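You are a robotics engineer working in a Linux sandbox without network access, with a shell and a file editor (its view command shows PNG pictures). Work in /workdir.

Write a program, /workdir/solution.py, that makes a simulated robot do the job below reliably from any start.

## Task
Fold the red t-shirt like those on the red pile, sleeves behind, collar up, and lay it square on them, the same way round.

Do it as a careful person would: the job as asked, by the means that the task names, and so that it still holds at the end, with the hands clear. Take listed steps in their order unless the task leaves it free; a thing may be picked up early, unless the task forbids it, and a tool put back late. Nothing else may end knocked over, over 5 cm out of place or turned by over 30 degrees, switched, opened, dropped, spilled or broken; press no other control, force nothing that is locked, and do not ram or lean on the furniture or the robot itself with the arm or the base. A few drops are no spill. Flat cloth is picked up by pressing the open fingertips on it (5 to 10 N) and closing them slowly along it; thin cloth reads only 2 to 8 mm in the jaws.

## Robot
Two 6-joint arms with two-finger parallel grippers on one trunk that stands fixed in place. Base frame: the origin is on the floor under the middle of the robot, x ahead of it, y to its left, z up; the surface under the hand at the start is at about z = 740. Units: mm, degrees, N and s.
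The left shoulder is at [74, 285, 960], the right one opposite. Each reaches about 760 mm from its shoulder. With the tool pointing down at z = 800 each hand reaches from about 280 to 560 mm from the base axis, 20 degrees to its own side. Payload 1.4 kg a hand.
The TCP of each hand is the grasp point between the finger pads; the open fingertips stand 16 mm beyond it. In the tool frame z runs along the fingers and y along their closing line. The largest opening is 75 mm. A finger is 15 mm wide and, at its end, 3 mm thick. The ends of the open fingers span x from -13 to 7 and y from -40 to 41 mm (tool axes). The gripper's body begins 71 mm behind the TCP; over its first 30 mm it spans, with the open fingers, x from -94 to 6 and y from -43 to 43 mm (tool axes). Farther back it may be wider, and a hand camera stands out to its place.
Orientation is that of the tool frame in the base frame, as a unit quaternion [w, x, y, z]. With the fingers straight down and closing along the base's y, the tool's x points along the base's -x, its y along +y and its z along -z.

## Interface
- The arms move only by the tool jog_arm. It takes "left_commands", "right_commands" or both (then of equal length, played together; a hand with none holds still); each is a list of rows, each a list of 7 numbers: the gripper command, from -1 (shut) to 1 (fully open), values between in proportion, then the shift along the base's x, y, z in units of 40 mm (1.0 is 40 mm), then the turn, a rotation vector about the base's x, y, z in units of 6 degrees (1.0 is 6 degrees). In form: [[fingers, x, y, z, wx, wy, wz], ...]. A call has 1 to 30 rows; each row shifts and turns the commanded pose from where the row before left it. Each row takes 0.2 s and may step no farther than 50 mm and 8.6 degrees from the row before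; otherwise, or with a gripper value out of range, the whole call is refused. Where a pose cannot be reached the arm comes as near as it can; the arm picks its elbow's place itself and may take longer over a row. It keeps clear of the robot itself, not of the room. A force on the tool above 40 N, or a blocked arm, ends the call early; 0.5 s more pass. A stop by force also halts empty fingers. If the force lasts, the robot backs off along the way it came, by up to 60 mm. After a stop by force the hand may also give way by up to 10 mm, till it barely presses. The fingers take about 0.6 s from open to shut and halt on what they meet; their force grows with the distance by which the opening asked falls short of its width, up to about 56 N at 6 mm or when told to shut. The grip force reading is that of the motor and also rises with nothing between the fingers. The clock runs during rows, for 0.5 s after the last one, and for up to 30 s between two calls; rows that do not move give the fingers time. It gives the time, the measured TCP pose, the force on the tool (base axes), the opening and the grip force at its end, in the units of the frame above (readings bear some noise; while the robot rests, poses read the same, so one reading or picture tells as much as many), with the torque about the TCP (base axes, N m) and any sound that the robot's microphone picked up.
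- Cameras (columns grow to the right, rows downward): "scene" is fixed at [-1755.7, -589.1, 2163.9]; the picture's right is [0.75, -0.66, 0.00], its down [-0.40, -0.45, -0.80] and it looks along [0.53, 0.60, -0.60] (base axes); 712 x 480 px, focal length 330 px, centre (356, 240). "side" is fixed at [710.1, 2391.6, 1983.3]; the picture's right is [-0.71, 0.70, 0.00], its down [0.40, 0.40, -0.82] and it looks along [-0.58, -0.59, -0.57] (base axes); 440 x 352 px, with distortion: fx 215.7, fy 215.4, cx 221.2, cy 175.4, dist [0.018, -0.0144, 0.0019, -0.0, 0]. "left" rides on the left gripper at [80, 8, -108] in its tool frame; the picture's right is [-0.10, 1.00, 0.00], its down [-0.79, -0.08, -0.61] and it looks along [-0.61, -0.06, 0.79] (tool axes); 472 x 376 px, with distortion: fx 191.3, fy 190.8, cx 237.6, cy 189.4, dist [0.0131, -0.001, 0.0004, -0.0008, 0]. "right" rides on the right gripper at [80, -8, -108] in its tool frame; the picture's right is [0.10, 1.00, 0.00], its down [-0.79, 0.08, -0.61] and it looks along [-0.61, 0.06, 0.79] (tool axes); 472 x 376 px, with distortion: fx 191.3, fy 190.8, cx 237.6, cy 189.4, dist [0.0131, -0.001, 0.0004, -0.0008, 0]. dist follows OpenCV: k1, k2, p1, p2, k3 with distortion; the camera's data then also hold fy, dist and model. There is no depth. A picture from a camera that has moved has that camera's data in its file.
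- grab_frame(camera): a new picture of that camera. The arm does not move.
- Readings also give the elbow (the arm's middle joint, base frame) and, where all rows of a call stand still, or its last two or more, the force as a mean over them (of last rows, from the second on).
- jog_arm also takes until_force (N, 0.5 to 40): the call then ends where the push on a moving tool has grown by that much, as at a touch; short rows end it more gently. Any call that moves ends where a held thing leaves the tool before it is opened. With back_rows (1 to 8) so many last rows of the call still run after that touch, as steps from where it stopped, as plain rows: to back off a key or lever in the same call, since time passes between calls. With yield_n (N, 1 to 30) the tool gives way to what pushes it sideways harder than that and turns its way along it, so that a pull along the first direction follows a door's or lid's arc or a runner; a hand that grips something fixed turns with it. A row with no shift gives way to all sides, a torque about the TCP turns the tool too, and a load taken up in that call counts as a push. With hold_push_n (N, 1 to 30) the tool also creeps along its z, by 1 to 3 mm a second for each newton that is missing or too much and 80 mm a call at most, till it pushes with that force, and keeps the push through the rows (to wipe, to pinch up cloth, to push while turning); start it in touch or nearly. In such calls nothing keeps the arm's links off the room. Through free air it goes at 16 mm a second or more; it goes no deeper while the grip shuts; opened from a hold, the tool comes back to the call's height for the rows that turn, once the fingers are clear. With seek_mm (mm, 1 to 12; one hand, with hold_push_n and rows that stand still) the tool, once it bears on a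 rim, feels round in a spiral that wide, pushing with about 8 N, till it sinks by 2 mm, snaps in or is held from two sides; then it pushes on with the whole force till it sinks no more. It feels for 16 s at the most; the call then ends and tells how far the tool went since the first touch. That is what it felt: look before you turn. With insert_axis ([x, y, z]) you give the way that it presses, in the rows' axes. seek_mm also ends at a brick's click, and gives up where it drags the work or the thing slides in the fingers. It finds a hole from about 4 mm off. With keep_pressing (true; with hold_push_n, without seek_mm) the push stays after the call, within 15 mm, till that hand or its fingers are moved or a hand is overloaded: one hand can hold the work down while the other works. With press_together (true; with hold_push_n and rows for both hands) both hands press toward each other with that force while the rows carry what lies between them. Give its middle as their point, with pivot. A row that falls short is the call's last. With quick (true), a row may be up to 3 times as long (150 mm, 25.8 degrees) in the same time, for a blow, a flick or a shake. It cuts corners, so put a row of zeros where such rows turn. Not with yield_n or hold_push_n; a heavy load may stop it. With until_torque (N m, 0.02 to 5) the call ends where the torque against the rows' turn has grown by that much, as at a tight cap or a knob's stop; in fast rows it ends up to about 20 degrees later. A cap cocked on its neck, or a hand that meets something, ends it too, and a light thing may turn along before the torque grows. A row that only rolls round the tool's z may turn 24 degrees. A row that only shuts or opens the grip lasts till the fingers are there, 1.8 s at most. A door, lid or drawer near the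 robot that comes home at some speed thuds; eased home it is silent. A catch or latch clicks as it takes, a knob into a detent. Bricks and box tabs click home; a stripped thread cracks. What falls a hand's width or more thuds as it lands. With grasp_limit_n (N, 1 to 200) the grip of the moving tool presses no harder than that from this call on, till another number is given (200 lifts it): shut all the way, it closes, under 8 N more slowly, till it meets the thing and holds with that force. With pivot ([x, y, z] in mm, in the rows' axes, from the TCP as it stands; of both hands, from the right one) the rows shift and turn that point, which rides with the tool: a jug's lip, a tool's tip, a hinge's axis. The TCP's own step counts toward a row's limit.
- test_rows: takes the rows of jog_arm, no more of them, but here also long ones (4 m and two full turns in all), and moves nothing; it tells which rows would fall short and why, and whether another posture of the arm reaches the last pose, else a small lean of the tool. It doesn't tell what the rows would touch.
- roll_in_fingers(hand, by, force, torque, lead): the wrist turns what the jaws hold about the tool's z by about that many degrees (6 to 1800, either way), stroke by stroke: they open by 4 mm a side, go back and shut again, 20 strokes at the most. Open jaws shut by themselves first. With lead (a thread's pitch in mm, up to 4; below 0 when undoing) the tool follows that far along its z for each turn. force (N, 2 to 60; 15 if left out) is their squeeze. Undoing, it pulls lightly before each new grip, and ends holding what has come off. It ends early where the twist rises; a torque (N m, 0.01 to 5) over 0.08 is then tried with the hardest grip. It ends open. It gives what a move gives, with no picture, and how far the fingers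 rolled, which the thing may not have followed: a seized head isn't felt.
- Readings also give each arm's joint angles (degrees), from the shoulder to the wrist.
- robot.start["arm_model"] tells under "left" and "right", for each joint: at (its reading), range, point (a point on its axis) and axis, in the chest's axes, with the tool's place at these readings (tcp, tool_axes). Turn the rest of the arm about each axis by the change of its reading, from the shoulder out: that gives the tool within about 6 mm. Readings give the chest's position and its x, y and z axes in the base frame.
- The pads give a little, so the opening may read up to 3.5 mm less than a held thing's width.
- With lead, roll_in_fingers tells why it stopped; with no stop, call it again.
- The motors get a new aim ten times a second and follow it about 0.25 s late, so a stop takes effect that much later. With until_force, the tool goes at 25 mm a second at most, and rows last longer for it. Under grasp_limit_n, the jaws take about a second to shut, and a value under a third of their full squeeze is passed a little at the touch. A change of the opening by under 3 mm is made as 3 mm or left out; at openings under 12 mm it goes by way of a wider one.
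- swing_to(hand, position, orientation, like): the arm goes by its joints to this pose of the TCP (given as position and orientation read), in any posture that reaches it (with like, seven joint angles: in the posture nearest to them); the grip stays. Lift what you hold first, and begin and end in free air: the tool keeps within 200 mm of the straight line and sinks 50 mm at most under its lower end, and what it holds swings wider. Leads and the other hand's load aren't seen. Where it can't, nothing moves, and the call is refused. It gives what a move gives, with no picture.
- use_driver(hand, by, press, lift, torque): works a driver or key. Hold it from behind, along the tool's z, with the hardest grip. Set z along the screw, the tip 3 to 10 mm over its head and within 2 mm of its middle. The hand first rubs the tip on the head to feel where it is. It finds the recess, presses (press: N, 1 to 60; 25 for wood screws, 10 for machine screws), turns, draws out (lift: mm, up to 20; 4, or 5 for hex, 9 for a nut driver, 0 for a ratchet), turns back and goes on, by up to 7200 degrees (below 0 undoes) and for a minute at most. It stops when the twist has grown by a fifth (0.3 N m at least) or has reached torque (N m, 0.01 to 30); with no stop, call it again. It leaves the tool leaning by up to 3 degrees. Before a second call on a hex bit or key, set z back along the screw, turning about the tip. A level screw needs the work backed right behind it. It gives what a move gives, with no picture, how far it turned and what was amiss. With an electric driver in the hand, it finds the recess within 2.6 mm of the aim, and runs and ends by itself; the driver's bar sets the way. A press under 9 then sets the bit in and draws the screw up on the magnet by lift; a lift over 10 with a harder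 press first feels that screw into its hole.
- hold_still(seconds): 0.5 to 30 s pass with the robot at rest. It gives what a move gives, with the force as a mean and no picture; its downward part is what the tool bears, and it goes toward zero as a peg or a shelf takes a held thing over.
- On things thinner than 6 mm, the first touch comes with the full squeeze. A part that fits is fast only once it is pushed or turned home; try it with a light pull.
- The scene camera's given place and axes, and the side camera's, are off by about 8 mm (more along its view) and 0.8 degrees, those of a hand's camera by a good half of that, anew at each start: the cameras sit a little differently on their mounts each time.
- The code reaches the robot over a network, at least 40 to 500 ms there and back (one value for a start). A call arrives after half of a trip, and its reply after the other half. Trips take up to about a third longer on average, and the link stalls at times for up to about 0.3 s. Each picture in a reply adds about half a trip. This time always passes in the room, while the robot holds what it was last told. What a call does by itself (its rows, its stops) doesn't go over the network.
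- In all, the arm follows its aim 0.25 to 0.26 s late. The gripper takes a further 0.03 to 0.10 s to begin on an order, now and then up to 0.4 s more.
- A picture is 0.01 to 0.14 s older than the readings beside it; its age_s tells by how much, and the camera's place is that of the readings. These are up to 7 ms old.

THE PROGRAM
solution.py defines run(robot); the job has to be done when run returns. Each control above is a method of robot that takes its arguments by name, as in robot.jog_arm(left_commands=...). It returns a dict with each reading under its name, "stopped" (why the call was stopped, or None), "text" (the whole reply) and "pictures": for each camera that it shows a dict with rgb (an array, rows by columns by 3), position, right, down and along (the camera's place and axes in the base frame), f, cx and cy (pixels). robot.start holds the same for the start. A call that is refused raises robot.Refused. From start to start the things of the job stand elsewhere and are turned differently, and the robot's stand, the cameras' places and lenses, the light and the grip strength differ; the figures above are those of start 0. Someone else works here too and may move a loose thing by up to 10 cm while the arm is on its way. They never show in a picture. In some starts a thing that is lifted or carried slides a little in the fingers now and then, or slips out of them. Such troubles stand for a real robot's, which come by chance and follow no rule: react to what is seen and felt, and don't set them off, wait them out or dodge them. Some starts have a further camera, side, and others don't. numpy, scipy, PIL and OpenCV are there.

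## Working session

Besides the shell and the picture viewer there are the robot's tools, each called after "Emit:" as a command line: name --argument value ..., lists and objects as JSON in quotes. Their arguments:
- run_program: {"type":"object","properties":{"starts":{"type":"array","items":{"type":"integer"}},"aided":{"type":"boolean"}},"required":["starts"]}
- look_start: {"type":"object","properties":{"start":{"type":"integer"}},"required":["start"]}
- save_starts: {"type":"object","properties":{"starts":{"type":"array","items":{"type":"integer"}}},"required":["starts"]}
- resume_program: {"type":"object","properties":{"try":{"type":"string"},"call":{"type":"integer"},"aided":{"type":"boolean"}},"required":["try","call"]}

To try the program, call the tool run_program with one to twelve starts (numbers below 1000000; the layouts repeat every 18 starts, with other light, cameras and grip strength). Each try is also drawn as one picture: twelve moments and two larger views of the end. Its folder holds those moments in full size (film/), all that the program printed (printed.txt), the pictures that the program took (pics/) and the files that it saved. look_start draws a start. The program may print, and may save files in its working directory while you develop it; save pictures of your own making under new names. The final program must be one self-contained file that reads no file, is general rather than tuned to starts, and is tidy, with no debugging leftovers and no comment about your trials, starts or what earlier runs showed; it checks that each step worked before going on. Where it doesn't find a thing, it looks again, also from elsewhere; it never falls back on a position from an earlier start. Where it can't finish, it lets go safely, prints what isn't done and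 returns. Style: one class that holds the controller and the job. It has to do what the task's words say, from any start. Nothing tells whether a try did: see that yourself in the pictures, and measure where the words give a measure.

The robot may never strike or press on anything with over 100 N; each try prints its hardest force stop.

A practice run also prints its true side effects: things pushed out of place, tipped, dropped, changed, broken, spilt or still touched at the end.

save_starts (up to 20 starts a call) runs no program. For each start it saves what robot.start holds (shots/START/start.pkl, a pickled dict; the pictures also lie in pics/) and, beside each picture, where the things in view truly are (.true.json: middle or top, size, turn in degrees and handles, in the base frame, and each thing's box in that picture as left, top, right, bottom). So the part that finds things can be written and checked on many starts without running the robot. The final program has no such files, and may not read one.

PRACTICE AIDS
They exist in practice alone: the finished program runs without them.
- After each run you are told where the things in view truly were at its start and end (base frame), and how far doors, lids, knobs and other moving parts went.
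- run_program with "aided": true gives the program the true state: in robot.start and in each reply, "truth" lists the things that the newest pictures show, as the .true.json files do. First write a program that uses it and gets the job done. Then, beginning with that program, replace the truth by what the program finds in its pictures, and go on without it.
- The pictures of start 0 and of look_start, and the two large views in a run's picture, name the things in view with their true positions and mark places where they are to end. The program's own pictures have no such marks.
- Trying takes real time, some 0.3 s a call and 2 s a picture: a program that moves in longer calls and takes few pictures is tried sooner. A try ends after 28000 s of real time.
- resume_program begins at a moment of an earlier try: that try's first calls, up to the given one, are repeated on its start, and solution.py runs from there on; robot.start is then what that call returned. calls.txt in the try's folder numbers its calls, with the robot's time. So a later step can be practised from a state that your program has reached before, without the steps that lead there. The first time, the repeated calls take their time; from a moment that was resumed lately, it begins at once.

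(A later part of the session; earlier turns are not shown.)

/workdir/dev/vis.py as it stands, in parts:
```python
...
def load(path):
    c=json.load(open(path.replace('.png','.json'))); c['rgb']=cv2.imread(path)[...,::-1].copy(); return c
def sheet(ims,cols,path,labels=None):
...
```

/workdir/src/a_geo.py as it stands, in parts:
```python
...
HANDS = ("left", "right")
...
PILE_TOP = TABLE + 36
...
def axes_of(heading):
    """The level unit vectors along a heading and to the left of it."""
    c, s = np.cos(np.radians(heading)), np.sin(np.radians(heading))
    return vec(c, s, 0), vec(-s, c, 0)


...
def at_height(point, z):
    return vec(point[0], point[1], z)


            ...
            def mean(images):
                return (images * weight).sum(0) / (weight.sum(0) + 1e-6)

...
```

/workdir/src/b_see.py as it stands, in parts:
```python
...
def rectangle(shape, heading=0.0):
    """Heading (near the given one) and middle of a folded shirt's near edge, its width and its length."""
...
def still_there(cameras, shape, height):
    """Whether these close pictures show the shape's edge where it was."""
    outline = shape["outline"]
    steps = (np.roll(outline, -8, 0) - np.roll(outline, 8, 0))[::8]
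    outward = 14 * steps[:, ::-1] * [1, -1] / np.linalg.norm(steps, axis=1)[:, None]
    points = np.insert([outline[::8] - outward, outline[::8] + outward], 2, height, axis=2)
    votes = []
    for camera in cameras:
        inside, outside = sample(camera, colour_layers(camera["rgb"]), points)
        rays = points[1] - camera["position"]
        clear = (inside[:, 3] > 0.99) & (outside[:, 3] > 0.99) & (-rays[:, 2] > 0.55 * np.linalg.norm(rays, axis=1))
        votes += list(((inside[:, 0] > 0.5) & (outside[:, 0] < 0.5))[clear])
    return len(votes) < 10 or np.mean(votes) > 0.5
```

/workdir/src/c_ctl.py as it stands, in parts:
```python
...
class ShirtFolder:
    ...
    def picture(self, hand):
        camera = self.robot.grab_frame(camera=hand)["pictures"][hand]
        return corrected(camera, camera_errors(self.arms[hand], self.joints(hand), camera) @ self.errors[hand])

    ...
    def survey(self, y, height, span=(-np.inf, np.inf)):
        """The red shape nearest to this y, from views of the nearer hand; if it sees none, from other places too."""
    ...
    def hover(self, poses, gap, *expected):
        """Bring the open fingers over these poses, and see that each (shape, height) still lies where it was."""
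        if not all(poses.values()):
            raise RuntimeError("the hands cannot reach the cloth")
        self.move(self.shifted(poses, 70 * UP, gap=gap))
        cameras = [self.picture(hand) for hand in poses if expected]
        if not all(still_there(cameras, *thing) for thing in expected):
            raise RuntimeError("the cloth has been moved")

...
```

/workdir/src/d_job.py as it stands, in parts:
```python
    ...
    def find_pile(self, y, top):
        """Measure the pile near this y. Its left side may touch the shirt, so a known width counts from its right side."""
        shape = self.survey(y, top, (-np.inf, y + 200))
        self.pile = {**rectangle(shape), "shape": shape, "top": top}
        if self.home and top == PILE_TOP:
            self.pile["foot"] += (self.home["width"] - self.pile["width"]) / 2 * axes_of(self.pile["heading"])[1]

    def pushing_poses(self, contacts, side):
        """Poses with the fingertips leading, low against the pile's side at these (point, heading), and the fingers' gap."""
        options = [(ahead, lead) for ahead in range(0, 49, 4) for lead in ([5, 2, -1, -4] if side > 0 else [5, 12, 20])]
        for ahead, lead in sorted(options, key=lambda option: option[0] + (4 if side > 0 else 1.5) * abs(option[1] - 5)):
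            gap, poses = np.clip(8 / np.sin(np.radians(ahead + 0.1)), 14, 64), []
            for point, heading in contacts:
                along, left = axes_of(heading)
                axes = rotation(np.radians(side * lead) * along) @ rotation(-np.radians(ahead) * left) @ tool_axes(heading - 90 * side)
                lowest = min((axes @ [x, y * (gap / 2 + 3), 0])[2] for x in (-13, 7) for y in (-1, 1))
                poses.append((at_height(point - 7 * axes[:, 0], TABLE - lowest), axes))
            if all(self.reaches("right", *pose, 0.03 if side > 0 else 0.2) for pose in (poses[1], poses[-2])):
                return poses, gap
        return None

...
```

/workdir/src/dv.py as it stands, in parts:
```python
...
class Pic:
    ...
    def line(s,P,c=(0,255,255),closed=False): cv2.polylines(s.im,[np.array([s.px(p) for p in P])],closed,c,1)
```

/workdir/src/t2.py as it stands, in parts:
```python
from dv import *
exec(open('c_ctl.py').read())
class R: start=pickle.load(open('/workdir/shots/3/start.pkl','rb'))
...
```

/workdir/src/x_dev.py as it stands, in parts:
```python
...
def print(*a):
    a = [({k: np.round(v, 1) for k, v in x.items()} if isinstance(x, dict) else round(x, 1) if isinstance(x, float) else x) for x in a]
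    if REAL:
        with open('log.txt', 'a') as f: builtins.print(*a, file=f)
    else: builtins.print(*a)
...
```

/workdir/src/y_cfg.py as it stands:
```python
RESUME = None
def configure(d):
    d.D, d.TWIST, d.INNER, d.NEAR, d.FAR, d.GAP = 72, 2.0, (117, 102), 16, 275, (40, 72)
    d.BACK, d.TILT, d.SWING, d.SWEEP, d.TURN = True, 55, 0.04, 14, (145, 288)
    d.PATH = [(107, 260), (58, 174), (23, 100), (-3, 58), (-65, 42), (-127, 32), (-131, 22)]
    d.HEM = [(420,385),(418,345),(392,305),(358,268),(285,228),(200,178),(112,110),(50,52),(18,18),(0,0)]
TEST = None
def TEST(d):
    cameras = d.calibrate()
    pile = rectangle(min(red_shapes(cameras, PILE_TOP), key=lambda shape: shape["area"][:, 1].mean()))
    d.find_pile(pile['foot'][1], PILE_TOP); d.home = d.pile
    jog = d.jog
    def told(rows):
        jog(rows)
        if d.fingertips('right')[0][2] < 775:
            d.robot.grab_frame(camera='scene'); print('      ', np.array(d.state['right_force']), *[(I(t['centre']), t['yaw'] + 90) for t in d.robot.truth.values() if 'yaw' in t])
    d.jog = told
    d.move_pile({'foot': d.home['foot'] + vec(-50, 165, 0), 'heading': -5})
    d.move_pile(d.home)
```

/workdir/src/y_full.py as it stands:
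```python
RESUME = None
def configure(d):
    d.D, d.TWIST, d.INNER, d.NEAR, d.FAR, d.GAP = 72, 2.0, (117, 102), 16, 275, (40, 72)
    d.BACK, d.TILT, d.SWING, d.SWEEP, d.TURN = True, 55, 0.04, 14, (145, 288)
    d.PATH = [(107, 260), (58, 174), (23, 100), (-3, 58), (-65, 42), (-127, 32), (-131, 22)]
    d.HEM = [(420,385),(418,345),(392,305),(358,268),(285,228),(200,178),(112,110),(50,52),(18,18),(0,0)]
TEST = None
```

Emit:
run_program --starts '[45,11,15,38]' --aided true

```text
start 45: the program ran to its end; ended at 85 s after 65 calls; force stops 0; side effects: none; picture: runs/030_start45/film.png
truly, at the start (base frame, mm): red t-shirt middle [493.0, -38.0, 756.0], its own corners (two of the hem, then the upper outer ends) [[562.0, 346.0, 743.0], [637.0, -15.0, 742.0], [613.0, -142.0, 741.0], [531.0, -199.0, 741.0]], the middle of its top edge [316.0, -201.0, 746.0], 32% lying open
truly, at the end (base frame, mm): red t-shirt middle [503.0, -158.0, 754.0], its own corners (two of the hem, then the upper outer ends) [[581.0, 222.0, 742.0], [643.0, -125.0, 742.0], [629.0, -224.0, 741.0], [558.0, -318.0, 741.0]], the middle of its top edge [334.0, -320.0, 747.0], 33% lying open; folded red t-shirt middle [575.0, -516.0, 769.0], turned -90.0 degrees; folded red t-shirt middle [581.0, -517.0, 749.0], turned -91.0 degrees

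start 11: the program ran to its end; ended at 109 s after 65 calls; force stops 0; side effects: none; picture: runs/030_start11/film.png
truly, at the start (base frame, mm): red t-shirt middle [459.0, -65.0, 756.0], its own corners (two of the hem, then the upper outer ends) [[547.0, 315.0, 743.0], [604.0, -49.0, 742.0], [574.0, -175.0, 741.0], [489.0, -228.0, 741.0]], the middle of its top edge [274.0, -219.0, 746.0], 33% lying open
truly, at the end (base frame, mm): red t-shirt middle [458.0, -210.0, 754.0], its own corners (two of the hem, then the upper outer ends) [[553.0, 165.0, 742.0], [601.0, -184.0, 742.0], [580.0, -283.0, 741.0], [494.0, -377.0, 741.0]], the middle of its top edge [279.0, -357.0, 746.0], 32% lying open; folded red t-shirt middle [516.0, -530.0, 769.0], turned -89.0 degrees; folded red t-shirt middle [519.0, -536.0, 749.0], turned -89.0 degrees

start 15: the program ran to its end; ended at 82 s after 65 calls; force stops 0; side effects: none; picture: runs/030_start15/film.png
truly, at the start (base frame, mm): red t-shirt middle [387.0, -48.0, 756.0], its own corners (two of the hem, then the upper outer ends) [[406.0, 342.0, 743.0], [527.0, -7.0, 742.0], [519.0, -136.0, 741.0], [446.0, -203.0, 741.0]], the middle of its top edge [232.0, -233.0, 746.0], 33% lying open; folded red t-shirt middle [477.0, -548.0, 769.0], turned -86.0 degrees; folded red t-shirt middle [481.0, -541.0, 749.0], turned -89.0 degrees
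truly, at the end (base frame, mm): red t-shirt middle [389.0, -195.0, 754.0], its own corners (two of the hem, then the upper outer ends) [[419.0, 192.0, 742.0], [526.0, -149.0, 742.0], [526.0, -225.0, 742.0], [464.0, -357.0, 741.0]], the middle of its top edge [239.0, -375.0, 746.0], 33% lying open; folded red t-shirt middle [489.0, -537.0, 769.0], turned -84.0 degrees; folded red t-shirt middle [491.0, -530.0, 749.0], turned -84.0 degrees

start 38: the program ran to its end; ended at 110 s after 65 calls; force stops 0; side effects: none; picture: runs/030_start38/film.png
truly, at the start (base frame, mm): red t-shirt middle [413.0, -25.0, 756.0], its own corners (two of the hem, then the upper outer ends) [[507.0, 354.0, 743.0], [558.0, -12.0, 742.0], [526.0, -137.0, 741.0], [441.0, -188.0, 741.0]], the middle of its top edge [225.0, -177.0, 746.0], 33% lying open; folded red t-shirt middle [370.0, -538.0, 769.0], turned -91.0 degrees; folded red t-shirt middle [375.0, -537.0, 749.0], turned -94.0 degrees
truly, at the end (base frame, mm): red t-shirt middle [395.0, -173.0, 755.0], its own corners (two of the hem, then the upper outer ends) [[422.0, 213.0, 743.0], [533.0, -134.0, 742.0], [529.0, -224.0, 741.0], [455.0, -324.0, 741.0]], the middle of its top edge [240.0, -353.0, 746.0], 32% lying open; folded red t-shirt middle [360.0, -532.0, 769.0], turned -91.0 degrees; folded red t-shirt middle [367.0, -541.0, 749.0], turned -93.0 degrees
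```

```bash
cd /workdir; for s in 45 11; do cut -c1-150 runs/030_start$s/log.txt; done; for s in 15 38; do grep -A1 "^#" runs/030_start$s/log.txt | grep -v "^--" | paste - - | cut -c1-170; done
```

```text
   cal [ 1.5 -0.1 -0.1 -1.3  0.4 -0.8  8.1 -2.4 -4.2] [-1.5  0.2  0.6  1.  -1.3  2.2  3.2  3.1  3. ]
   view025 heap {'heading': -3.9, 'foot': array([ 362.1, -520.6,    0. ]), 'width': 264.1, 'length': 332.7} [316 -201 746][562 346 743] [637 -15 742] 
   push [ 545.7 -533.3    0. ] [-67.9 162.8   0. ] -1.1 190
   tool z [ 73.8  -9.8 -66.8] gap 14.0 from [ 585.  -733.4  747.9] reach 0111111
#26 67s t44.7 r[585 -736 750] e[0 0 1] w13.0
       [-2.1  2.5  0.8] ('[561 -520 769]', -1.0) ('[567 -519 749]', -4.0)
#28 70s t46.0 r[586 -722 744] e[0 -17 12] w13.0
       [-5.4  1.3  3.2] ('[561 -520 769]', -1.0) ('[567 -519 749]', -4.0)
#30 73s t47.5 r[588 -671 739] e[4 -8 7] w13.0
       [ 5.8 -6.8 -1.5] ('[562 -513 769]', -2.0) ('[567 -517 749]', -4.0)
#32 76s t48.8 r[576 -650 746] e[2 -21 14] w13.0
       [ 5.  -7.7 -3.3] ('[557 -488 769]', -4.0) ('[561 -496 749]', -5.0)
#34 80s t50.4 r[563 -606 745] e[6 -25 18] w13.0
       [ 5.4 -5.5 -1.4] ('[550 -444 769]', -4.0) ('[555 -453 749]', -6.0)
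#36 88s t52.1 r[547 -547 745] e[11 -29 21] w13.0
       [ 1.9 -6.8  0.7] ('[542 -386 769]', -6.0) ('[546 -397 749]', -7.0)
   view045 heap {'heading': -4.9, 'foot': array([ 346.2, -353.9,    0. ]), 'width': 311.5, 'length': 333.8} [316 -201 746][562 346 743] [637 -15 742] 
   push [ 527.5 -393.1    0. ] [  27.1 -140.9    0. ] 0.9 190
   tool z [ -0.7  -8.7 -99.6] gap 64.0 from [ 504.3 -193.5  741.1] reach 1111111
#46 121s t68.4 r[506 -193 746] e[2 1 5] w63.7
       [-4.9 -2.   2.5] ('[542 -384 769]', -6.0) ('[546 -395 749]', -7.0)
#48 139s t69.7 r[506 -218 742] e[5 6 4] w63.7
       [3.5 2.5 1. ] ('[542 -384 769]', -6.0) ('[546 -395 749]', -7.0)
#50 152s t71.0 r[503 -251 740] e[2 12 3] w63.7
       [3.4 4.1 1.7] ('[543 -392 769]', -5.0) ('[548 -401 749]', -5.0)
#52 167s t72.3 r[506 -278 739] e[-1 15 2] w63.7
       [2.4 3.4 1.4] ('[550 -418 769]', -3.0) ('[555 -425 749]', -4.0)
#54 183s t73.8 r[511 -321 739] e[-3 15 2] w63.7
       [ 2.3  2.8 -0.1] ('[560 -460 769]', -1.0) ('[566 -462 749]', -2.0)
#56 198s t75.3 r[524 -377 740] e[-1 16 2] w63.7
       [ 4.1  2.5 -0.6] ('[575 -516 769]', 0.0) ('[581 -517 749]', -1.0)
   view065 heap {'heading': -1.3, 'foot': array([ 376.6, -506.5,    0. ]), 'width': 295.6, 'length': 328.7} [334 -320 747][581 222 742] [643 -125 742]
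   cal [-1.3 -0.1  0.1  1.3  1.6  2.3  5.6 -4.8 -3.1] [ 2.5 -0.3 -0.5 -2.6  1.1  2.9  0.7  3.4 -3.4]
   view025 heap {'heading': 2.6, 'foot': array([ 339.1, -530.5,    0. ]), 'width': 265.3, 'length': 342.5} [274 -219 746][547 315 743] [604 -49 742] [
   push [ 522.9 -522.3    0. ] [-63.8 140.2   0. ] -7.6 190
   tool z [ 74.4  -1.3 -66.8] gap 14.0 from [ 584.1 -716.8  747.9] reach 0111111
#26 70s t53.2 r[586 -721 756] e[1 -2 7] w13.0
       [ 3.8 -4.   0.1] ('[502 -538 769]', 2.0) ('[507 -533 749]', -1.0)
#28 74s t55.5 r[586 -713 756] e[2 -25 22] w13.0
       [ 2.9 -8.7  0.9] ('[502 -538 769]', 2.0) ('[507 -533 749]', -1.0)
#30 77s t57.7 r[581 -689 765] e[5 -40 30] w12.7
       [ 0.3 -6.6  2.3] ('[502 -538 769]', 2.0) ('[507 -533 749]', -1.0)
#32 80s t59.9 r[566 -652 755] e[8 -32 25] w12.7
       [ 5.2 -7.8  0.1] ('[503 -514 769]', -1.0) ('[506 -521 749]', -2.0)
#34 85s t62.3 r[545 -613 753] e[12 -33 23] w12.7
       [ 0.3 -4.5  3.2] ('[496 -473 769]', -5.0) ('[498 -484 749]', -5.0)
#36 94s t64.8 r[515 -558 752] e[14 -32 22] w12.7
       [ 1.2 -4.4  3.3] ('[488 -421 769]', -10.0) ('[488 -428 749]', -11.0)
   view045 heap {'heading': -4.8, 'foot': array([ 318.3, -359.1,    0. ]), 'width': 321.6, 'length': 346.4} [274 -219 746][547 315 743] [604 -49 742] 
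   push [ 499.3 -402.5    0. ] [  33.6 -120.6    0. ] 7.3 190
   tool z [ -0.7  -8.7 -99.6] gap 64.0 from [ 457.3 -201.4  741.1] reach 1111111
#46 131s t84.7 r[458 -200 750] e[1 1 8] w63.7
       [-0.9  0.   2.9] ('[488 -420 769]', -10.0) ('[488 -427 749]', -11.0)
#48 156s t86.7 r[463 -222 747] e[8 9 9] w63.7
       [1.4 2.7 4. ] ('[488 -420 769]', -10.0) ('[488 -427 749]', -11.0)
#50 186s t88.8 r[464 -255 747] e[11 14 9] w63.7
       [3.8 5.  2.6] ('[488 -429 769]', -8.0) ('[489 -439 749]', -9.0)
#52 215s t90.8 r[466 -281 747] e[9 14 9] w63.7
       [3.7 5.  4.6] ('[494 -451 769]', -5.0) ('[496 -463 749]', -6.0)
#54 243s t93.0 r[470 -319 747] e[8 16 9] w63.7
       [-1.7  4.1  5.2] ('[503 -484 769]', -3.0) ('[506 -494 749]', -3.0)
#56 270s t95.2 r[476 -370 748] e[8 16 10] w63.7
       [-3.5  2.9  3.7] ('[516 -530 769]', 1.0) ('[519 -536 749]', 1.0)
   view065 heap {'heading': 2.0, 'foot': array([ 350.3, -484.3,    0. ]), 'width': 338.2, 'length': 342.3} [279 -357 746][553 165 742] [601 -184 742] 
#26 65s t42.4 r[527 -740 753] e[1 -1 4] w13.0	       [ 1.9 -3.5  0.4] ('[477 -548 769]', 4.0) ('[481 -541 749]', 1.0)
#28 68s t43.7 r[525 -731 751] e[0 -23 19] w13.0	       [-0.7 -3.   1.9] ('[477 -548 769]', 4.0) ('[481 -541 749]', 1.0)
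#30 70s t45.1 r[519 -695 751] e[2 -26 19] w13.0	       [ 4.1 -9.5 -0.6] ('[477 -548 769]', 4.0) ('[481 -541 749]', 1.0)
#32 73s t46.4 r[502 -669 750] e[3 -28 19] w13.0	       [ 3.  -6.3  1.2] ('[472 -521 769]', 0.0) ('[477 -523 749]', -1.0)
#34 77s t47.9 r[480 -629 749] e[6 -27 18] w13.0	       [ 2.6 -7.4 -0.7] ('[462 -479 769]', -3.0) ('[466 -485 749]', -4.0)
#36 84s t49.5 r[448 -573 747] e[7 -24 17] w13.0	       [ 1.4 -4.   1.1] ('[450 -425 769]', -8.0) ('[453 -431 749]', -9.0)
#46 115s t65.2 r[388 -219 745] e[2 -1 4] w64.2	       [0.8 1.8 0.7] ('[450 -424 769]', -8.0) ('[452 -431 749]', -9.0)
#48 132s t66.4 r[389 -241 743] e[5 6 6] w64.2	       [4.  5.4 1.1] ('[450 -424 769]', -8.0) ('[452 -431 749]', -9.0)
#50 147s t67.6 r[386 -275 743] e[4 11 6] w64.5	       [0.6 3.3 4.4] ('[451 -434 769]', -6.0) ('[455 -442 749]', -6.0)
#52 161s t68.8 r[388 -303 743] e[1 12 5] w64.5	       [0.2 5.3 5.5] ('[458 -455 769]', -2.0) ('[463 -459 749]', -2.0)
#54 179s t70.4 r[392 -342 742] e[-1 12 5] w64.5	       [-1.   3.3  4. ] ('[472 -490 769]', 2.0) ('[475 -489 749]', 2.0)
#56 195s t71.8 r[399 -395 743] e[-1 13 6] w64.2	       [-2.2  4.5  3.1] ('[489 -537 769]', 6.0) ('[491 -530 749]', 6.0)
#26 70s t53.1 r[425 -736 751] e[1 1 5] w19.9	       [-0.7  2.2 -0.2] ('[370 -538 769]', -1.0) ('[375 -537 749]', -4.0)
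#28 73s t55.4 r[424 -726 749] e[-1 -19 13] w19.9	       [-5.3  7.5  2.1] ('[370 -538 769]', -1.0) ('[375 -537 749]', -4.0)
#30 77s t57.7 r[422 -698 749] e[2 -31 14] w19.9	       [ 1.5 -7.3  2. ] ('[370 -538 769]', -1.0) ('[375 -537 749]', -4.0)
#32 80s t59.8 r[411 -663 748] e[7 -30 13] w19.9	       [ 3.7 -8.5  0.7] ('[364 -514 769]', -1.0) ('[370 -517 749]', -3.0)
#34 85s t62.1 r[391 -616 748] e[10 -30 12] w19.9	       [ 2.7 -8.   0.9] ('[351 -466 769]', -1.0) ('[358 -469 749]', -4.0)
#36 90s t64.7 r[366 -557 747] e[13 -33 11] w19.9	       [ 1.  -6.1  2.8] ('[338 -405 769]', -4.0) ('[343 -411 749]', -6.0)
#46 120s t84.6 r[321 -199 745] e[3 2 4] w64.4	       [0.2 0.3 4.1] ('[336 -401 769]', -5.0) ('[342 -408 749]', -7.0)
#48 144s t87.2 r[324 -223 745] e[7 7 8] w64.2	       [-0.3  1.5  7.7] ('[336 -401 769]', -5.0) ('[342 -408 749]', -7.0)
#50 164s t89.3 r[328 -254 745] e[11 15 8] w64.2	       [ 0.8  5.4 10. ] ('[338 -414 769]', -4.0) ('[344 -422 749]', -6.0)
#52 185s t91.5 r[331 -285 744] e[8 15 7] w64.2	       [-1.2  4.  12.2] ('[343 -441 769]', -3.0) ('[350 -450 749]', -5.0)
#54 209s t93.8 r[337 -329 744] e[4 11 7] w64.2	       [-1.8  4.7  9.1] ('[351 -482 769]', -2.0) ('[359 -490 749]', -4.0)
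#56 232s t96.0 r[343 -382 743] e[1 13 6] w64.2	       [-0.9  6.2 11.7] ('[360 -532 769]', -1.0) ('[367 -541 749]', -3.0)
```

```bash
cd /workdir/src; grep -h "view" ../runs/028_start*/log.txt | cut -c1-175; ls ../runs/028_start42/*.pkl; cat zoom.py; cat dv.py; cat t8.py
```

```text
   view041 spread {'heading': -3.2, 'foot': array([241.9,  77. ,   0. ]), 'width': 443.2, 'length': 504.6} [551 69 742][314 278 769] [247 -134 753] [684 -177 741] [714 301 751
   view062 halved {'heading': -5.3, 'foot': array([270.1, 223.1,   0. ]), 'width': 490.9, 'length': 365.9} [625 198 742][555 455 722] [527 5 742] [436 -20 741] [525 458 645] o
   view069 heap {'heading': 0.2, 'foot': array([ 312.7, -559.7,    0. ]), 'width': 266.2, 'length': 339.1} [625 198 742][555 455 722] [527 5 742] [436 -20 741] [525 458 645] o
   view078 heap {'heading': -1.5, 'foot': array([ 314. , -439.5,    0. ]), 'width': 264.7, 'length': 339.5} [625 198 742][555 455 722] [527 5 742] [436 -20 741] [525 458 645] 
   view087 heap {'heading': -3.1, 'foot': array([ 320. , -317.7,    0. ]), 'width': 263.0, 'length': 337.8} [625 198 742][555 455 722] [527 5 742] [436 -20 741] [525 458 645] 
   view096 heap {'heading': -3.6, 'foot': array([ 326.3, -169. ,    0. ]), 'width': 310.3, 'length': 335.7} [625 198 742][555 455 722] [527 5 742] [436 -20 741] [525 458 645] 
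   view103 halved {'heading': -3.6, 'foot': array([268.9, 220.6,   0. ]), 'width': 490.5, 'length': 369.3} [625 198 742][555 455 722] [527 5 742] [436 -20 741] [525 458 645] o
   view133 heap {'heading': -4.7, 'foot': array([ 323.3, -190.8,    0. ]), 'width': 265.6, 'length': 367.8} [669 -191 781][587 -240 781] [597 -248 798] [567 -159 798] [575 -24
   view142 heap {'heading': -1.9, 'foot': array([ 330.4, -310.8,    0. ]), 'width': 265.5, 'length': 365.7} [676 -294 781][595 -346 781] [605 -354 798] [570 -266 798] [583 -35
   view151 heap {'heading': -0.5, 'foot': array([ 329.7, -432.1,    0. ]), 'width': 266.2, 'length': 366.4} [677 -406 781][597 -460 781] [608 -467 798] [570 -380 798] [585 -46
   view160 heap {'heading': 0.3, 'foot': array([ 324.7, -557.4,    0. ]), 'width': 266.1, 'length': 366.2} [673 -524 781][594 -579 781] [604 -586 798] [565 -500 798] [582 -589
   view041 spread {'heading': -2.3, 'foot': array([242. ,  79.7,   0. ]), 'width': 437.1, 'length': 497.3} [546 75 742][317 288 751] [228 -143 763] [615 -155 742] [688 304 751
   view064 halved {'heading': -4.6, 'foot': array([275. , 223.9,   0. ]), 'width': 479.3, 'length': 364.2} [620 222 743][577 460 725] [506 34 741] [486 -12 741] [511 464 623] 
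   view071 heap {'heading': 6.5, 'foot': array([ 233.2, -611.5,    0. ]), 'width': 273.2, 'length': 349.9} [620 222 743][577 460 725] [506 34 741] [486 -12 741] [511 464 623] 
   view080 heap {'heading': 0.6, 'foot': array([ 260.3, -466.7,    0. ]), 'width': 268.0, 'length': 350.2} [620 222 743][577 460 725] [506 34 741] [486 -12 741] [511 464 623] 
   view089 heap {'heading': -1.0, 'foot': array([ 275. , -334.2,    0. ]), 'width': 266.6, 'length': 347.5} [620 222 743][577 460 725] [506 34 741] [486 -12 741] [511 464 623]
   view098 heap {'heading': -3.0, 'foot': array([ 292.3, -161.8,    0. ]), 'width': 322.3, 'length': 344.4} [620 222 743][577 460 725] [506 34 742] [484 -8 741] [511 464 623] 
   view105 halved {'heading': -3.6, 'foot': array([275.1, 223.2,   0. ]), 'width': 477.8, 'length': 365.5} [620 222 743][577 460 725] [506 34 742] [484 -8 741] [511 464 623] o
   view134 heap {'heading': -4.1, 'foot': array([ 289.8, -179.4,    0. ]), 'width': 277.1, 'length': 349.4} [599 -160 781][565 -174 781] [544 -215 802] [501 -127 788] [478 -21
   view143 heap {'heading': 0.8, 'foot': array([ 282.5, -310.2,    0. ]), 'width': 274.9, 'length': 346.9} [591 -265 781][557 -282 781] [540 -324 801] [489 -240 788] [473 -333
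   view152 heap {'heading': 4.9, 'foot': array([ 269.2, -450.9,    0. ]), 'width': 275.2, 'length': 347.6} [577 -382 781][543 -401 781] [530 -444 801] [472 -364 788] [463 -458
   view161 heap {'heading': 8.2, 'foot': array([ 249.8, -603.6,    0. ]), 'width': 275.4, 'length': 350.0} [555 -516 781][521 -536 781] [511 -580 801] [448 -504 788] [445 -598
   view041 spread {'heading': -2.4, 'foot': array([232. ,  71.5,   0. ]), 'width': 434.0, 'length': 483.2} [568 81 742][308 307 742] [271 -148 754] [660 -172 741] [710 241 751
   view063 halved {'heading': -5.0, 'foot': array([276.9, 237.5,   0. ]), 'width': 513.4, 'length': 365.1} [642 196 742][544 420 741] [516 16 741] [488 -30 741] [578 487 765] 
   view070 heap {'heading': 4.6, 'foot': array([ 318.7, -440.7,    0. ]), 'width': 270.8, 'length': 342.9} [642 196 742][544 420 741] [516 16 741] [488 -30 741] [578 487 765] 
   view079 heap {'heading': -0.8, 'foot': array([ 312. , -312.4,    0. ]), 'width': 266.9, 'length': 340.9} [642 196 742][544 420 741] [516 16 741] [488 -30 741] [578 487 765]
   view088 heap {'heading': -3.1, 'foot': array([ 300.5, -162.8,    0. ]), 'width': 320.1, 'length': 337.0} [642 196 742][544 420 741] [516 17 742] [482 -19 748] [578 487 765]
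   view095 halved {'heading': -3.8, 'foot': array([277.2, 236.7,   0. ]), 'width': 507.6, 'length': 365.7} [642 196 742][544 420 741] [516 17 742] [482 -19 748] [578 487 765] 
   view041 spread {'heading': -1.2, 'foot': array([234. ,  71.3,   0. ]), 'width': 433.4, 'length': 469.3} [536 74 742][297 305 764] [250 -130 759] [640 -161 741] [691 309 742
   view064 halved {'heading': -6.4, 'foot': array([272.8, 242.2,   0. ]), 'width': 519.8, 'length': 362.0} [626 219 742][574 462 742] [527 24 741] [461 -20 741] [553 507 756] 
   view071 heap {'heading': -4.0, 'foot': array([ 362.1, -520.1,    0. ]), 'width': 264.6, 'length': 332.9} [626 219 742][574 462 742] [527 24 741] [461 -20 741] [553 507 756]
   view080 heap {'heading': -4.5, 'foot': array([ 340.8, -362.6,    0. ]), 'width': 263.9, 'length': 333.1} [626 219 742][574 462 742] [527 24 741] [461 -20 741] [553 507 756]
   view089 heap {'heading': -2.5, 'foot': array([ 332.5, -321.2,    0. ]), 'width': 304.6, 'length': 323.6} [626 219 742][574 462 742] [527 24 741] [461 -20 741] [553 507 756]
   view098 halved {'heading': -2.2, 'foot': array([ 319. , -229.7,    0. ]), 'width': 398.7, 'length': 323.5} [626 219 742][574 462 742] [527 24 741] [461 -20 741] [553 507 75
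   view107 halved {'heading': -1.4, 'foot': array([ 314.1, -200.7,    0. ]), 'width': 409.0, 'length': 328.2} [626 219 742][574 462 742] [527 24 741] [460 -19 741] [553 507 75
   view116 heap {'heading': -1.7, 'foot': array([ 294.3, -156.5,    0. ]), 'width': 339.2, 'length': 330.6} [626 219 742][574 462 742] [517 35 742] [456 9 741] [553 507 756] o
   view123 halved {'heading': -3.6, 'foot': array([270.2, 231.1,   0. ]), 'width': 519.2, 'length': 384.7} [626 219 742][574 462 742] [517 35 742] [456 9 741] [553 507 756] op
   view154 heap {'heading': -1.8, 'foot': array([ 295.5, -156.2,    0. ]), 'width': 333.4, 'length': 364.5} [646 -170 781][594 -235 781] [581 -249 800] [522 -156 801] [560 -20
   view163 heap {'heading': -3.5, 'foot': array([ 298.3, -145.2,    0. ]), 'width': 336.5, 'length': 361.9} [651 -165 787][599 -230 792] [585 -248 806] [523 -152 807] [562 -20
   view172 heap {'heading': -2.8, 'foot': array([ 324.5, -289.7,    0. ]), 'width': 291.9, 'length': 364.0} [681 -338 786][626 -401 790] [610 -422 798] [552 -323 810] [590 -37
   view181 heap {'heading': -2.8, 'foot': array([ 342.2, -424.8,    0. ]), 'width': 291.0, 'length': 368.6} [707 -475 785][652 -537 790] [633 -559 795] [578 -458 810] [616 -51
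   view190 heap {'heading': -4.1, 'foot': array([ 356.4, -537.6,    0. ]), 'width': 289.2, 'length': 378.3} [729 -597 785][673 -656 790] [652 -678 793] [601 -576 810] [638 -62
../runs/028_start42/hover021.pkl
../runs/028_start42/hover044.pkl
../runs/028_start42/hover098.pkl
../runs/028_start42/state_T1.pkl
../runs/028_start42/state_pushed.pkl
../runs/028_start42/state_spread.pkl
../runs/028_start42/view000.pkl
../runs/028_start42/view041.pkl
../runs/028_start42/view063.pkl
../runs/028_start42/view070.pkl
../runs/028_start42/view079.pkl
../runs/028_start42/view088.pkl
../runs/028_start42/view095.pkl
from dv import *
ims=[];labs=[]
def persp(c,centre,size=420,f=None,fov=430):
    # virtual camera at the same place, looking at the centre, base x pointing up
    z=unit(centre-c['position']); d=np.linalg.norm(centre-c['position']); r=unit(np.cross(z,vec(1,0,0.5))); dn=np.cross(z,r)
    g=(np.arange(size)/size-.5)*fov
    P=centre+g[None,:,None]*r+g[:,None,None]*dn
    im=np.clip(sample(c,cv2.cvtColor(c['rgb'],cv2.COLOR_RGB2RGBA).astype('f4'),P)[...,:3],0,255)
    b=cv2.GaussianBlur(im,(0,0),12); return np.clip(im+1.0*(im-b),0,255).astype('u1')
if __name__=='__main__':
  for a in sys.argv[2:]:
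    for p in sorted(glob.glob('/workdir/runs/'+a+'.pkl')):
        cams,z,o,T=pickle.load(open(p,'rb'))
        ce=at_height(o['area'].mean(0),z) if o and 'area' in o else vec(450,-200,790)
        for i,c in enumerate(cams): ims.append(persp(c,ce,560,fov=520)); labs.append(p.split('runs/')[-1]+f' {i}')
  sheet(ims,int(sys.argv[1]),'/workdir/v/a.png',labs)
import pickle,time,sys,glob,json,os
for f in ('a_geo.py','b_see.py'): exec(open('/workdir/src/'+f).read())
np.set_printoptions(precision=1,suppress=True,linewidth=160)
sys.path.append('/workdir/dev')
from vis import sheet
class Pic:
    def __init__(s,cams,z,X=(150,800),Y=(-400,560),res=1.5):
        s.X,s.Y,s.res=X,Y,res
        P=np.dstack(np.broadcast_arrays(np.arange(X[1],X[0],-res)[:,None],np.arange(Y[1],Y[0],-res)[None],float(z)))
        acc=0;W=0
        for c in cams:
            o=sample(c,np.dstack([c['rgb'].astype('f4'),np.ones(c['rgb'].shape[:2],'f4')]),P); r=P-c['position']
            dark=(o[...,:3].max(2)<130)&(o[...,0]<o[...,1]*1.4+4); dark=cv2.dilate(dark.astype('u1'),np.ones((5,5)))
            w=((-r[...,2]*1e5/np.linalg.norm(r,axis=2)**3)**6*(o[...,3]>.99)*np.where(dark,1e-6,1))[...,None]; acc=acc+w*o[...,:3]; W=W+w
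        s.im=np.clip(acc/(W+1e-30),0,255).astype('u1')
        for x in range(100,1000,100):
            for y in range(-900,900,100): s.dot((x,y),(0,0,255),1 if y else 2)
        for x in range(100,1000,100): s.text((x,Y[1]),x)
        for y in range(-900,900,100): s.text((X[0]+3,y+15),y)
    def px(s,p): return (int(round((s.Y[1]-p[1])/s.res)),int(round((s.X[1]-p[0])/s.res)))
    def dot(s,p,c=(0,255,0),r=3): cv2.circle(s.im,s.px(p),r,c,-1)
    def text(s,p,t,c=(0,0,255)): cv2.putText(s.im,str(t),s.px(p),0,.35,c)
    def line(s,P,c=(0,255,255),closed=False): cv2.polylines(s.im,[np.array([s.px(p) for p in P])],closed,c,1)
from show import *
import sys
ims=[];labs=[]
for p in ['023_start9/view041','023_start2/view042','023_start5/view041','022_start3/view041','023_start2/view097','022_start10/view086']:
    cams,z,o,T=pickle.load(open('/workdir/runs/'+p+'.pkl','rb'))
    sh=max(red_shapes(cams,z,(-30 if 'view0[89]' in p else -300,1e9)),key=lambda s:s['area'][:,1].mean())
    pic=Pic(cams,z,(170,760),(-280,560),1.6); pic.line(sh['outline'][::3],closed=True)
    for q in sh['print'][::3]: pic.dot(q,(0,255,0),1)
    print(p,np.percentile(sh['print'][:,0],3),collar_tips(sh,*axes_of(0)))
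    ims.append(pic.im); labs.append(p)
sheet(ims,3,'/workdir/v/a.png',labs)
for p in sorted(glob.glob('/workdir/runs/02[0-3]_start*/view000.pkl')):
    cams,z,o,T=pickle.load(open(p,'rb'))
    sh=max(red_shapes(cams,744),key=lambda s:s['area'][:,1].mean()); r=hem_corners(sh)
    print(p[-24:],None if r is None else (r[0][0],r[1][0],r[1][2]),[t['own_corners'][:2] for t in T.values() if 'neck' in t])
```

```bash
cd /workdir/src; cat > t9.py <<'E'
from dv import *
ims=[];labs=[]
for p in ['028_start36/view096','028_start41/view098','028_start42/view088','028_start42/hover098']:
    cams,z,o,T=pickle.load(open('/workdir/runs/'+p+'.pkl','rb'))
    pic=Pic(cams,z,(200,760),(-400,300),1.3)
    if 'hover' in p:
        o=pickle.load(open('/workdir/runs/028_start42/state_pushed.pkl','rb'))['shirt']
    pic.line(o['outline'][::3],closed=True)
    ims.append(pic.im); labs.append(p)
sheet(ims,2,'/workdir/v/a.png',labs)
E
python3 t9.py
```

```text
(no output)
```

View /workdir/v/a.png

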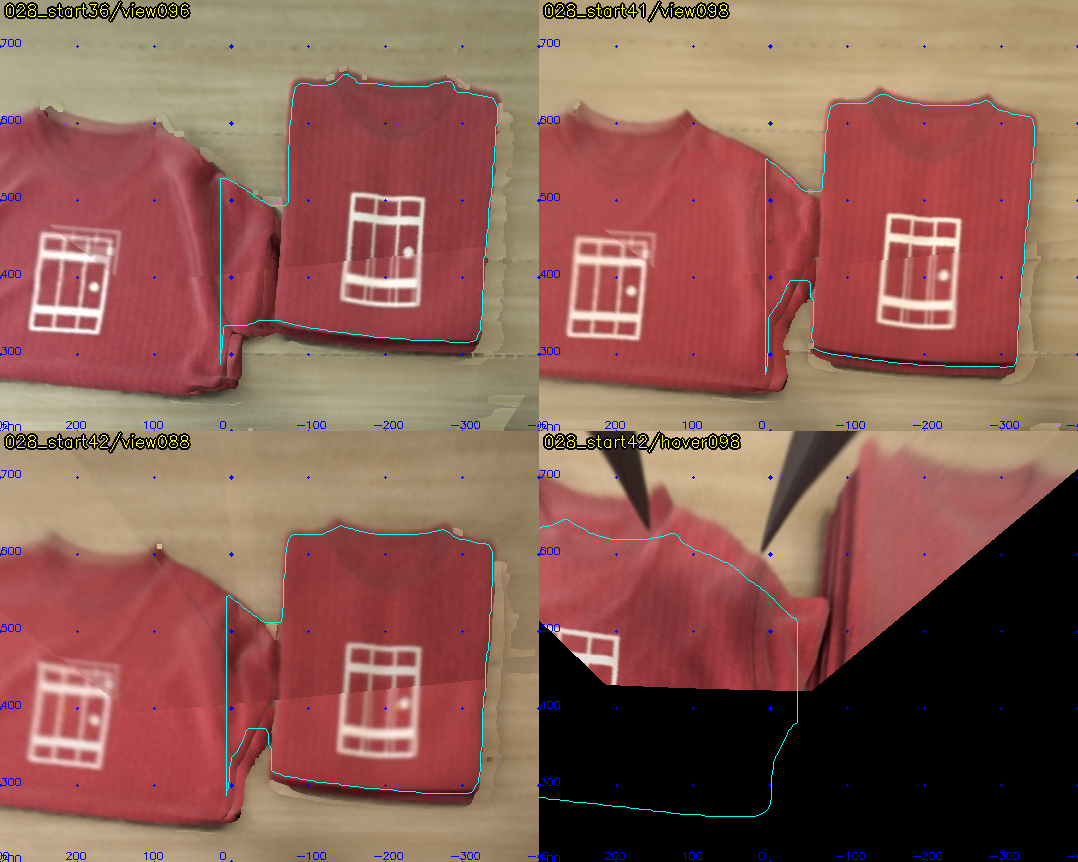

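```bash
cd /workdir/src; cat > t9.py <<'E'
from dv import *
for p in sorted(glob.glob('/workdir/runs/028_start*/view*.pkl')+glob.glob('/workdir/runs/030_start*/view*.pkl')):
    cams,z,o,T=pickle.load(open(p,'rb'))
    if o is None or z<770: continue
    b=rectangle(o); al,le=axes_of(b['heading']); t=T[('f',True)]; P=o['print']
    if not len(P): continue
    v=P@le[:2]; u=P@al[:2]; c=np.array(t['centre']); mid=np.mean(np.percentile(v,[3,97]))
    print(p[14:],z,'w',round(b['width']),'n',len(P),'printmean-truth',round(v.mean()-c@le),'printmid-truth',round(mid-c@le),'right+134-truth',round(b['foot']@le-b['width']/2+134-c@le),'| u print',round(u.mean()-c@al),'foot',round((b['foot']-c)@al),'head',round(b['heading']-t['yaw']-90,1))
E
python3 t9.py
```

```text
028_start36/view069.pkl 776.0 w 266 n 2395 printmean-truth -7 printmid-truth -6 right+134-truth -3 | u print -71 foot -182 head -1.8
028_start36/view078.pkl 776.0 w 265 n 2343 printmean-truth -4 printmid-truth -3 right+134-truth -2 | u print -69 foot -182 head -0.5
028_start36/view087.pkl 776.0 w 263 n 2483 printmean-truth -3 printmid-truth -2 right+134-truth 0 | u print -70 foot -181 head -1.1
028_start36/view096.pkl 776.0 w 310 n 2401 printmean-truth 0 printmid-truth 1 right+134-truth 2 | u print -68 foot -178 head 0.4
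028_start36/view133.pkl 792.0 w 266 n 1888 printmean-truth 2 printmid-truth 7 right+134-truth -1 | u print -14 foot -180 head -0.7
028_start36/view142.pkl 792.0 w 265 n 1747 printmean-truth -2 printmid-truth 3 right+134-truth -3 | u print -15 foot -180 head -0.9
028_start36/view151.pkl 792.0 w 266 n 2001 printmean-truth -2 printmid-truth 3 right+134-truth -5 | u print -19 foot -181 head -1.5
028_start36/view160.pkl 792.0 w 266 n 2339 printmean-truth -5 printmid-truth -2 right+134-truth -8 | u print -25 foot -182 head -1.7
028_start41/view071.pkl 776.0 w 273 n 2240 printmean-truth -13 printmid-truth -11 right+134-truth -12 | u print -63 foot -182 head -1.5
028_start41/view080.pkl 776.0 w 268 n 2115 printmean-truth -9 printmid-truth -8 right+134-truth -9 | u print -65 foot -185 head -0.4
028_start41/view089.pkl 776.0 w 267 n 2285 printmean-truth -9 printmid-truth -7 right+134-truth -8 | u print -66 foot -184 head -0.0
028_start41/view098.pkl 776.0 w 322 n 2151 printmean-truth -5 printmid-truth -4 right+134-truth -5 | u print -66 foot -181 head 1.0
028_start41/view134.pkl 792.0 w 277 n 1889 printmean-truth -1 printmid-truth -2 right+134-truth -4 | u print -53 foot -183 head -0.1
028_start41/view143.pkl 792.0 w 275 n 1562 printmean-truth -2 printmid-truth -3 right+134-truth -3 | u print -58 foot -183 head -0.2
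028_start41/view152.pkl 792.0 w 275 n 1756 printmean-truth -6 printmid-truth -7 right+134-truth -6 | u print -60 foot -186 head -0.1
028_start41/view161.pkl 792.0 w 275 n 2359 printmean-truth -12 printmid-truth -13 right+134-truth -9 | u print -52 foot -187 head 0.2
028_start42/view070.pkl 776.0 w 271 n 2452 printmean-truth -3 printmid-truth -2 right+134-truth -1 | u print -78 foot -192 head -0.4
028_start42/view079.pkl 776.0 w 267 n 2540 printmean-truth -2 printmid-truth -1 right+134-truth -2 | u print -79 foot -193 head -0.8
028_start42/view088.pkl 776.0 w 320 n 2412 printmean-truth 2 printmid-truth 3 right+134-truth 1 | u print -80 foot -190 head 0.9
028_start45/view071.pkl 776.0 w 265 n 2491 printmean-truth -16 printmid-truth -15 right+134-truth -12 | u print -90 foot -198 head -3.0
028_start45/view080.pkl 776.0 w 264 n 2536 printmean-truth -12 printmid-truth -11 right+134-truth -10 | u print -85 foot -194 head -1.5
028_start45/view089.pkl 776.0 w 305 n 2543 printmean-truth -12 printmid-truth -10 right+134-truth -48 | u print -81 foot -179 head -2.5
028_start45/view098.pkl 776.0 w 399 n 2418 printmean-truth -8 printmid-truth -6 right+134-truth -94 | u print -79 foot -176 head -0.2
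028_start45/view107.pkl 776.0 w 409 n 2430 printmean-truth -8 printmid-truth -7 right+134-truth -94 | u print -78 foot -177 head -0.4
028_start45/view116.pkl 776.0 w 339 n 2437 printmean-truth -6 printmid-truth -5 right+134-truth -95 | u print -76 foot -179 head 1.3
028_start45/view154.pkl 792.0 w 333 n 1909 printmean-truth -101 printmid-truth -95 right+134-truth -92 | u print -40 foot -178 head 1.2
028_start45/view163.pkl 792.0 w 337 n 1942 printmean-truth -103 printmid-truth -96 right+134-truth -89 | u print -31 foot -174 head -0.5
028_start45/view172.pkl 792.0 w 292 n 1939 printmean-truth -109 printmid-truth -104 right+134-truth -42 | u print -32 foot -179 head -0.8
028_start45/view181.pkl 792.0 w 291 n 2153 printmean-truth -106 printmid-truth -102 right+134-truth -42 | u print -32 foot -185 head -0.8
028_start45/view190.pkl 792.0 w 289 n 2408 printmean-truth -105 printmid-truth -104 right+134-truth -43 | u print -32 foot -193 head -1.1
030_start11/view025.pkl 776.0 w 265 n 2420 printmean-truth 13 printmid-truth 14 right+134-truth 16 | u print -52 foot -162 head 0.6
030_start11/view045.pkl 776.0 w 322 n 2357 printmean-truth 20 printmid-truth 21 right+134-truth 20 | u print -59 foot -174 head 5.2
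030_start11/view065.pkl 776.0 w 338 n 2454 printmean-truth 14 printmid-truth 15 right+134-truth 16 | u print -51 foot -164 head 1.0
030_start15/view025.pkl 776.0 w 267 n 2234 printmean-truth 2 printmid-truth 3 right+134-truth 6 | u print -82 foot -196 head -1.0
030_start15/view045.pkl 776.0 w 269 n 1958 printmean-truth 3 printmid-truth 5 right+134-truth 3 | u print -83 foot -198 head 2.3
030_start15/view065.pkl 776.0 w 329 n 2228 printmean-truth 2 printmid-truth 3 right+134-truth 7 | u print -83 foot -196 head -1.5
030_start38/view025.pkl 776.0 w 273 n 1855 printmean-truth -3 printmid-truth -1 right+134-truth -1 | u print -70 foot -189 head -1.5
030_start38/view045.pkl 776.0 w 270 n 1739 printmean-truth 2 printmid-truth 3 right+134-truth 0 | u print -69 foot -175 head 2.2
030_start38/view065.pkl 776.0 w 337 n 1878 printmean-truth -1 printmid-truth 0 right+134-truth -2 | u print -70 foot -185 head -0.3
030_start45/view025.pkl 776.0 w 264 n 2499 printmean-truth -16 printmid-truth -15 right+134-truth -12 | u print -90 foot -198 head -2.9
030_start45/view045.pkl 776.0 w 312 n 2533 printmean-truth -10 printmid-truth -9 right+134-truth -8 | u print -86 foot -198 head 1.1
030_start45/view065.pkl 776.0 w 296 n 2492 printmean-truth -12 printmid-truth -11 right+134-truth -9 | u print -90 foot -199 head -1.3
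```

```bash
cd /workdir/src; python3 - <<'E'
s=open('d_job.py').read()
old=s[s.index('        """Measure the pile near this y.'):s.index('    def pushing_poses')]
new='''        """Measure the pile near this y. Its left side may touch the shirt, so its print tells where its middle line is."""
        shape = self.survey(y, top, (-np.inf, y + 200))
        self.pile = {**rectangle(shape), "shape": shape, "top": top}
        if top == PILE_TOP and len(shape["print"]):
            left = axes_of(self.pile["heading"])[1]
            self.pile["foot"] += (at_height(shape["print"].mean(0), 0) - self.pile["foot"]) @ left * left

'''
s=s.replace(old,new); open('d_job.py','w').write(s)
s=open('c_ctl.py').read()
s=s.replace("cameras = [self.picture(hand) for hand in poses if expected]","cameras = [self.picture(hand) for hand in HANDS if expected]")
open('c_ctl.py','w').write(s)
s=open('b_see.py').read()
s=s.replace("np.mean(votes) > 0.5","np.mean(votes) > 0.4")
open('b_see.py','w').write(s)
E
cp y_full.py y_cfg.py; sh ../mk
```

```text
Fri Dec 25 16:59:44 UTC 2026
```

Emit:
run_program --starts '[45,47,36,42]' --aided true

```text
start 45: the program ran to its end; ended at 332 s after 179 calls; force stops 0; side effects: none; picture: runs/031_start45/film.png
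truly, at the start (base frame, mm): red t-shirt middle [493.0, -38.0, 756.0], its own corners (two of the hem, then the upper outer ends) [[562.0, 346.0, 743.0], [637.0, -15.0, 742.0], [613.0, -142.0, 741.0], [531.0, -199.0, 741.0]], the middle of its top edge [316.0, -201.0, 746.0], 32% lying open
truly, at the end (base frame, mm): red t-shirt middle [554.0, -519.0, 794.0], its own corners (two of the hem, then the upper outer ends) [[653.0, -553.0, 781.0], [660.0, -631.0, 800.0], [624.0, -484.0, 788.0], [621.0, -555.0, 780.0]], the middle of its top edge [736.0, -514.0, 781.0], 28% lying open; folded red t-shirt middle [561.0, -514.0, 769.0], turned -91.0 degrees; folded red t-shirt middle [564.0, -516.0, 749.0], turned -92.0 degrees

start 47: the program ran to its end; ended at 426 s after 207 calls; force stops 0; side effects: none; picture: runs/031_start47/film.png
truly, at the start (base frame, mm): red t-shirt middle [459.0, -65.0, 756.0], its own corners (two of the hem, then the upper outer ends) [[547.0, 315.0, 743.0], [604.0, -49.0, 742.0], [574.0, -175.0, 741.0], [489.0, -228.0, 741.0]], the middle of its top edge [274.0, -219.0, 746.0], 33% lying open; folded red t-shirt middle [502.0, -538.0, 769.0], turned -88.0 degrees; folded red t-shirt middle [507.0, -533.0, 749.0], turned -91.0 degrees
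truly, at the end (base frame, mm): red t-shirt middle [493.0, -530.0, 796.0], its own corners (two of the hem, then the upper outer ends) [[574.0, -571.0, 781.0], [587.0, -613.0, 789.0], [585.0, -486.0, 790.0], [527.0, -545.0, 780.0]], the middle of its top edge [675.0, -508.0, 781.0], 28% lying open; folded red t-shirt middle [507.0, -525.0, 769.0], turned -89.0 degrees; folded red t-shirt middle [510.0, -524.0, 749.0], turned -89.0 degrees

start 36: the program ran to its end; ended at 364 s after 194 calls; force stops 0; side effects: none; picture: runs/031_start36/film.png
truly, at the start (base frame, mm): red t-shirt middle [386.0, -118.0, 756.0], its own corners (two of the hem, then the upper outer ends) [[383.0, 272.0, 743.0], [523.0, -69.0, 742.0], [523.0, -199.0, 741.0], [453.0, -269.0, 741.0]], the middle of its top edge [242.0, -311.0, 746.0], 33% lying open; folded red t-shirt middle [495.0, -555.0, 769.0], turned -88.0 degrees; folded red t-shirt middle [500.0, -550.0, 749.0], turned -90.0 degrees
truly, at the end (base frame, mm): red t-shirt middle [497.0, -557.0, 795.0], its own corners (two of the hem, then the upper outer ends) [[621.0, -569.0, 781.0], [614.0, -596.0, 782.0], [558.0, -515.0, 788.0], [556.0, -579.0, 787.0]], the middle of its top edge [673.0, -542.0, 781.0], 27% lying open; folded red t-shirt middle [501.0, -552.0, 769.0], turned -88.0 degrees; folded red t-shirt middle [502.0, -550.0, 749.0], turned -89.0 degrees

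start 42: the program ran to its end; ended at 313 s after 164 calls; force stops 0; side effects: none; picture: runs/031_start42/film.png
truly, at the start (base frame, mm): red t-shirt middle [451.0, 92.0, 756.0], its own corners (two of the hem, then the upper outer ends) [[417.0, 480.0, 743.0], [584.0, 152.0, 742.0], [594.0, 23.0, 741.0], [530.0, -53.0, 741.0]], the middle of its top edge [323.0, -112.0, 746.0], 33% lying open
truly, at the end (base frame, mm): red t-shirt middle [501.0, -422.0, 793.0], its own corners (two of the hem, then the upper outer ends) [[616.0, -413.0, 781.0], [592.0, -468.0, 787.0], [586.0, -383.0, 790.0], [542.0, -456.0, 780.0]], the middle of its top edge [680.0, -383.0, 781.0], 29% lying open; folded red t-shirt middle [517.0, -417.0, 769.0], turned -84.0 degrees; folded red t-shirt middle [521.0, -410.0, 749.0], turned -85.0 degrees
```

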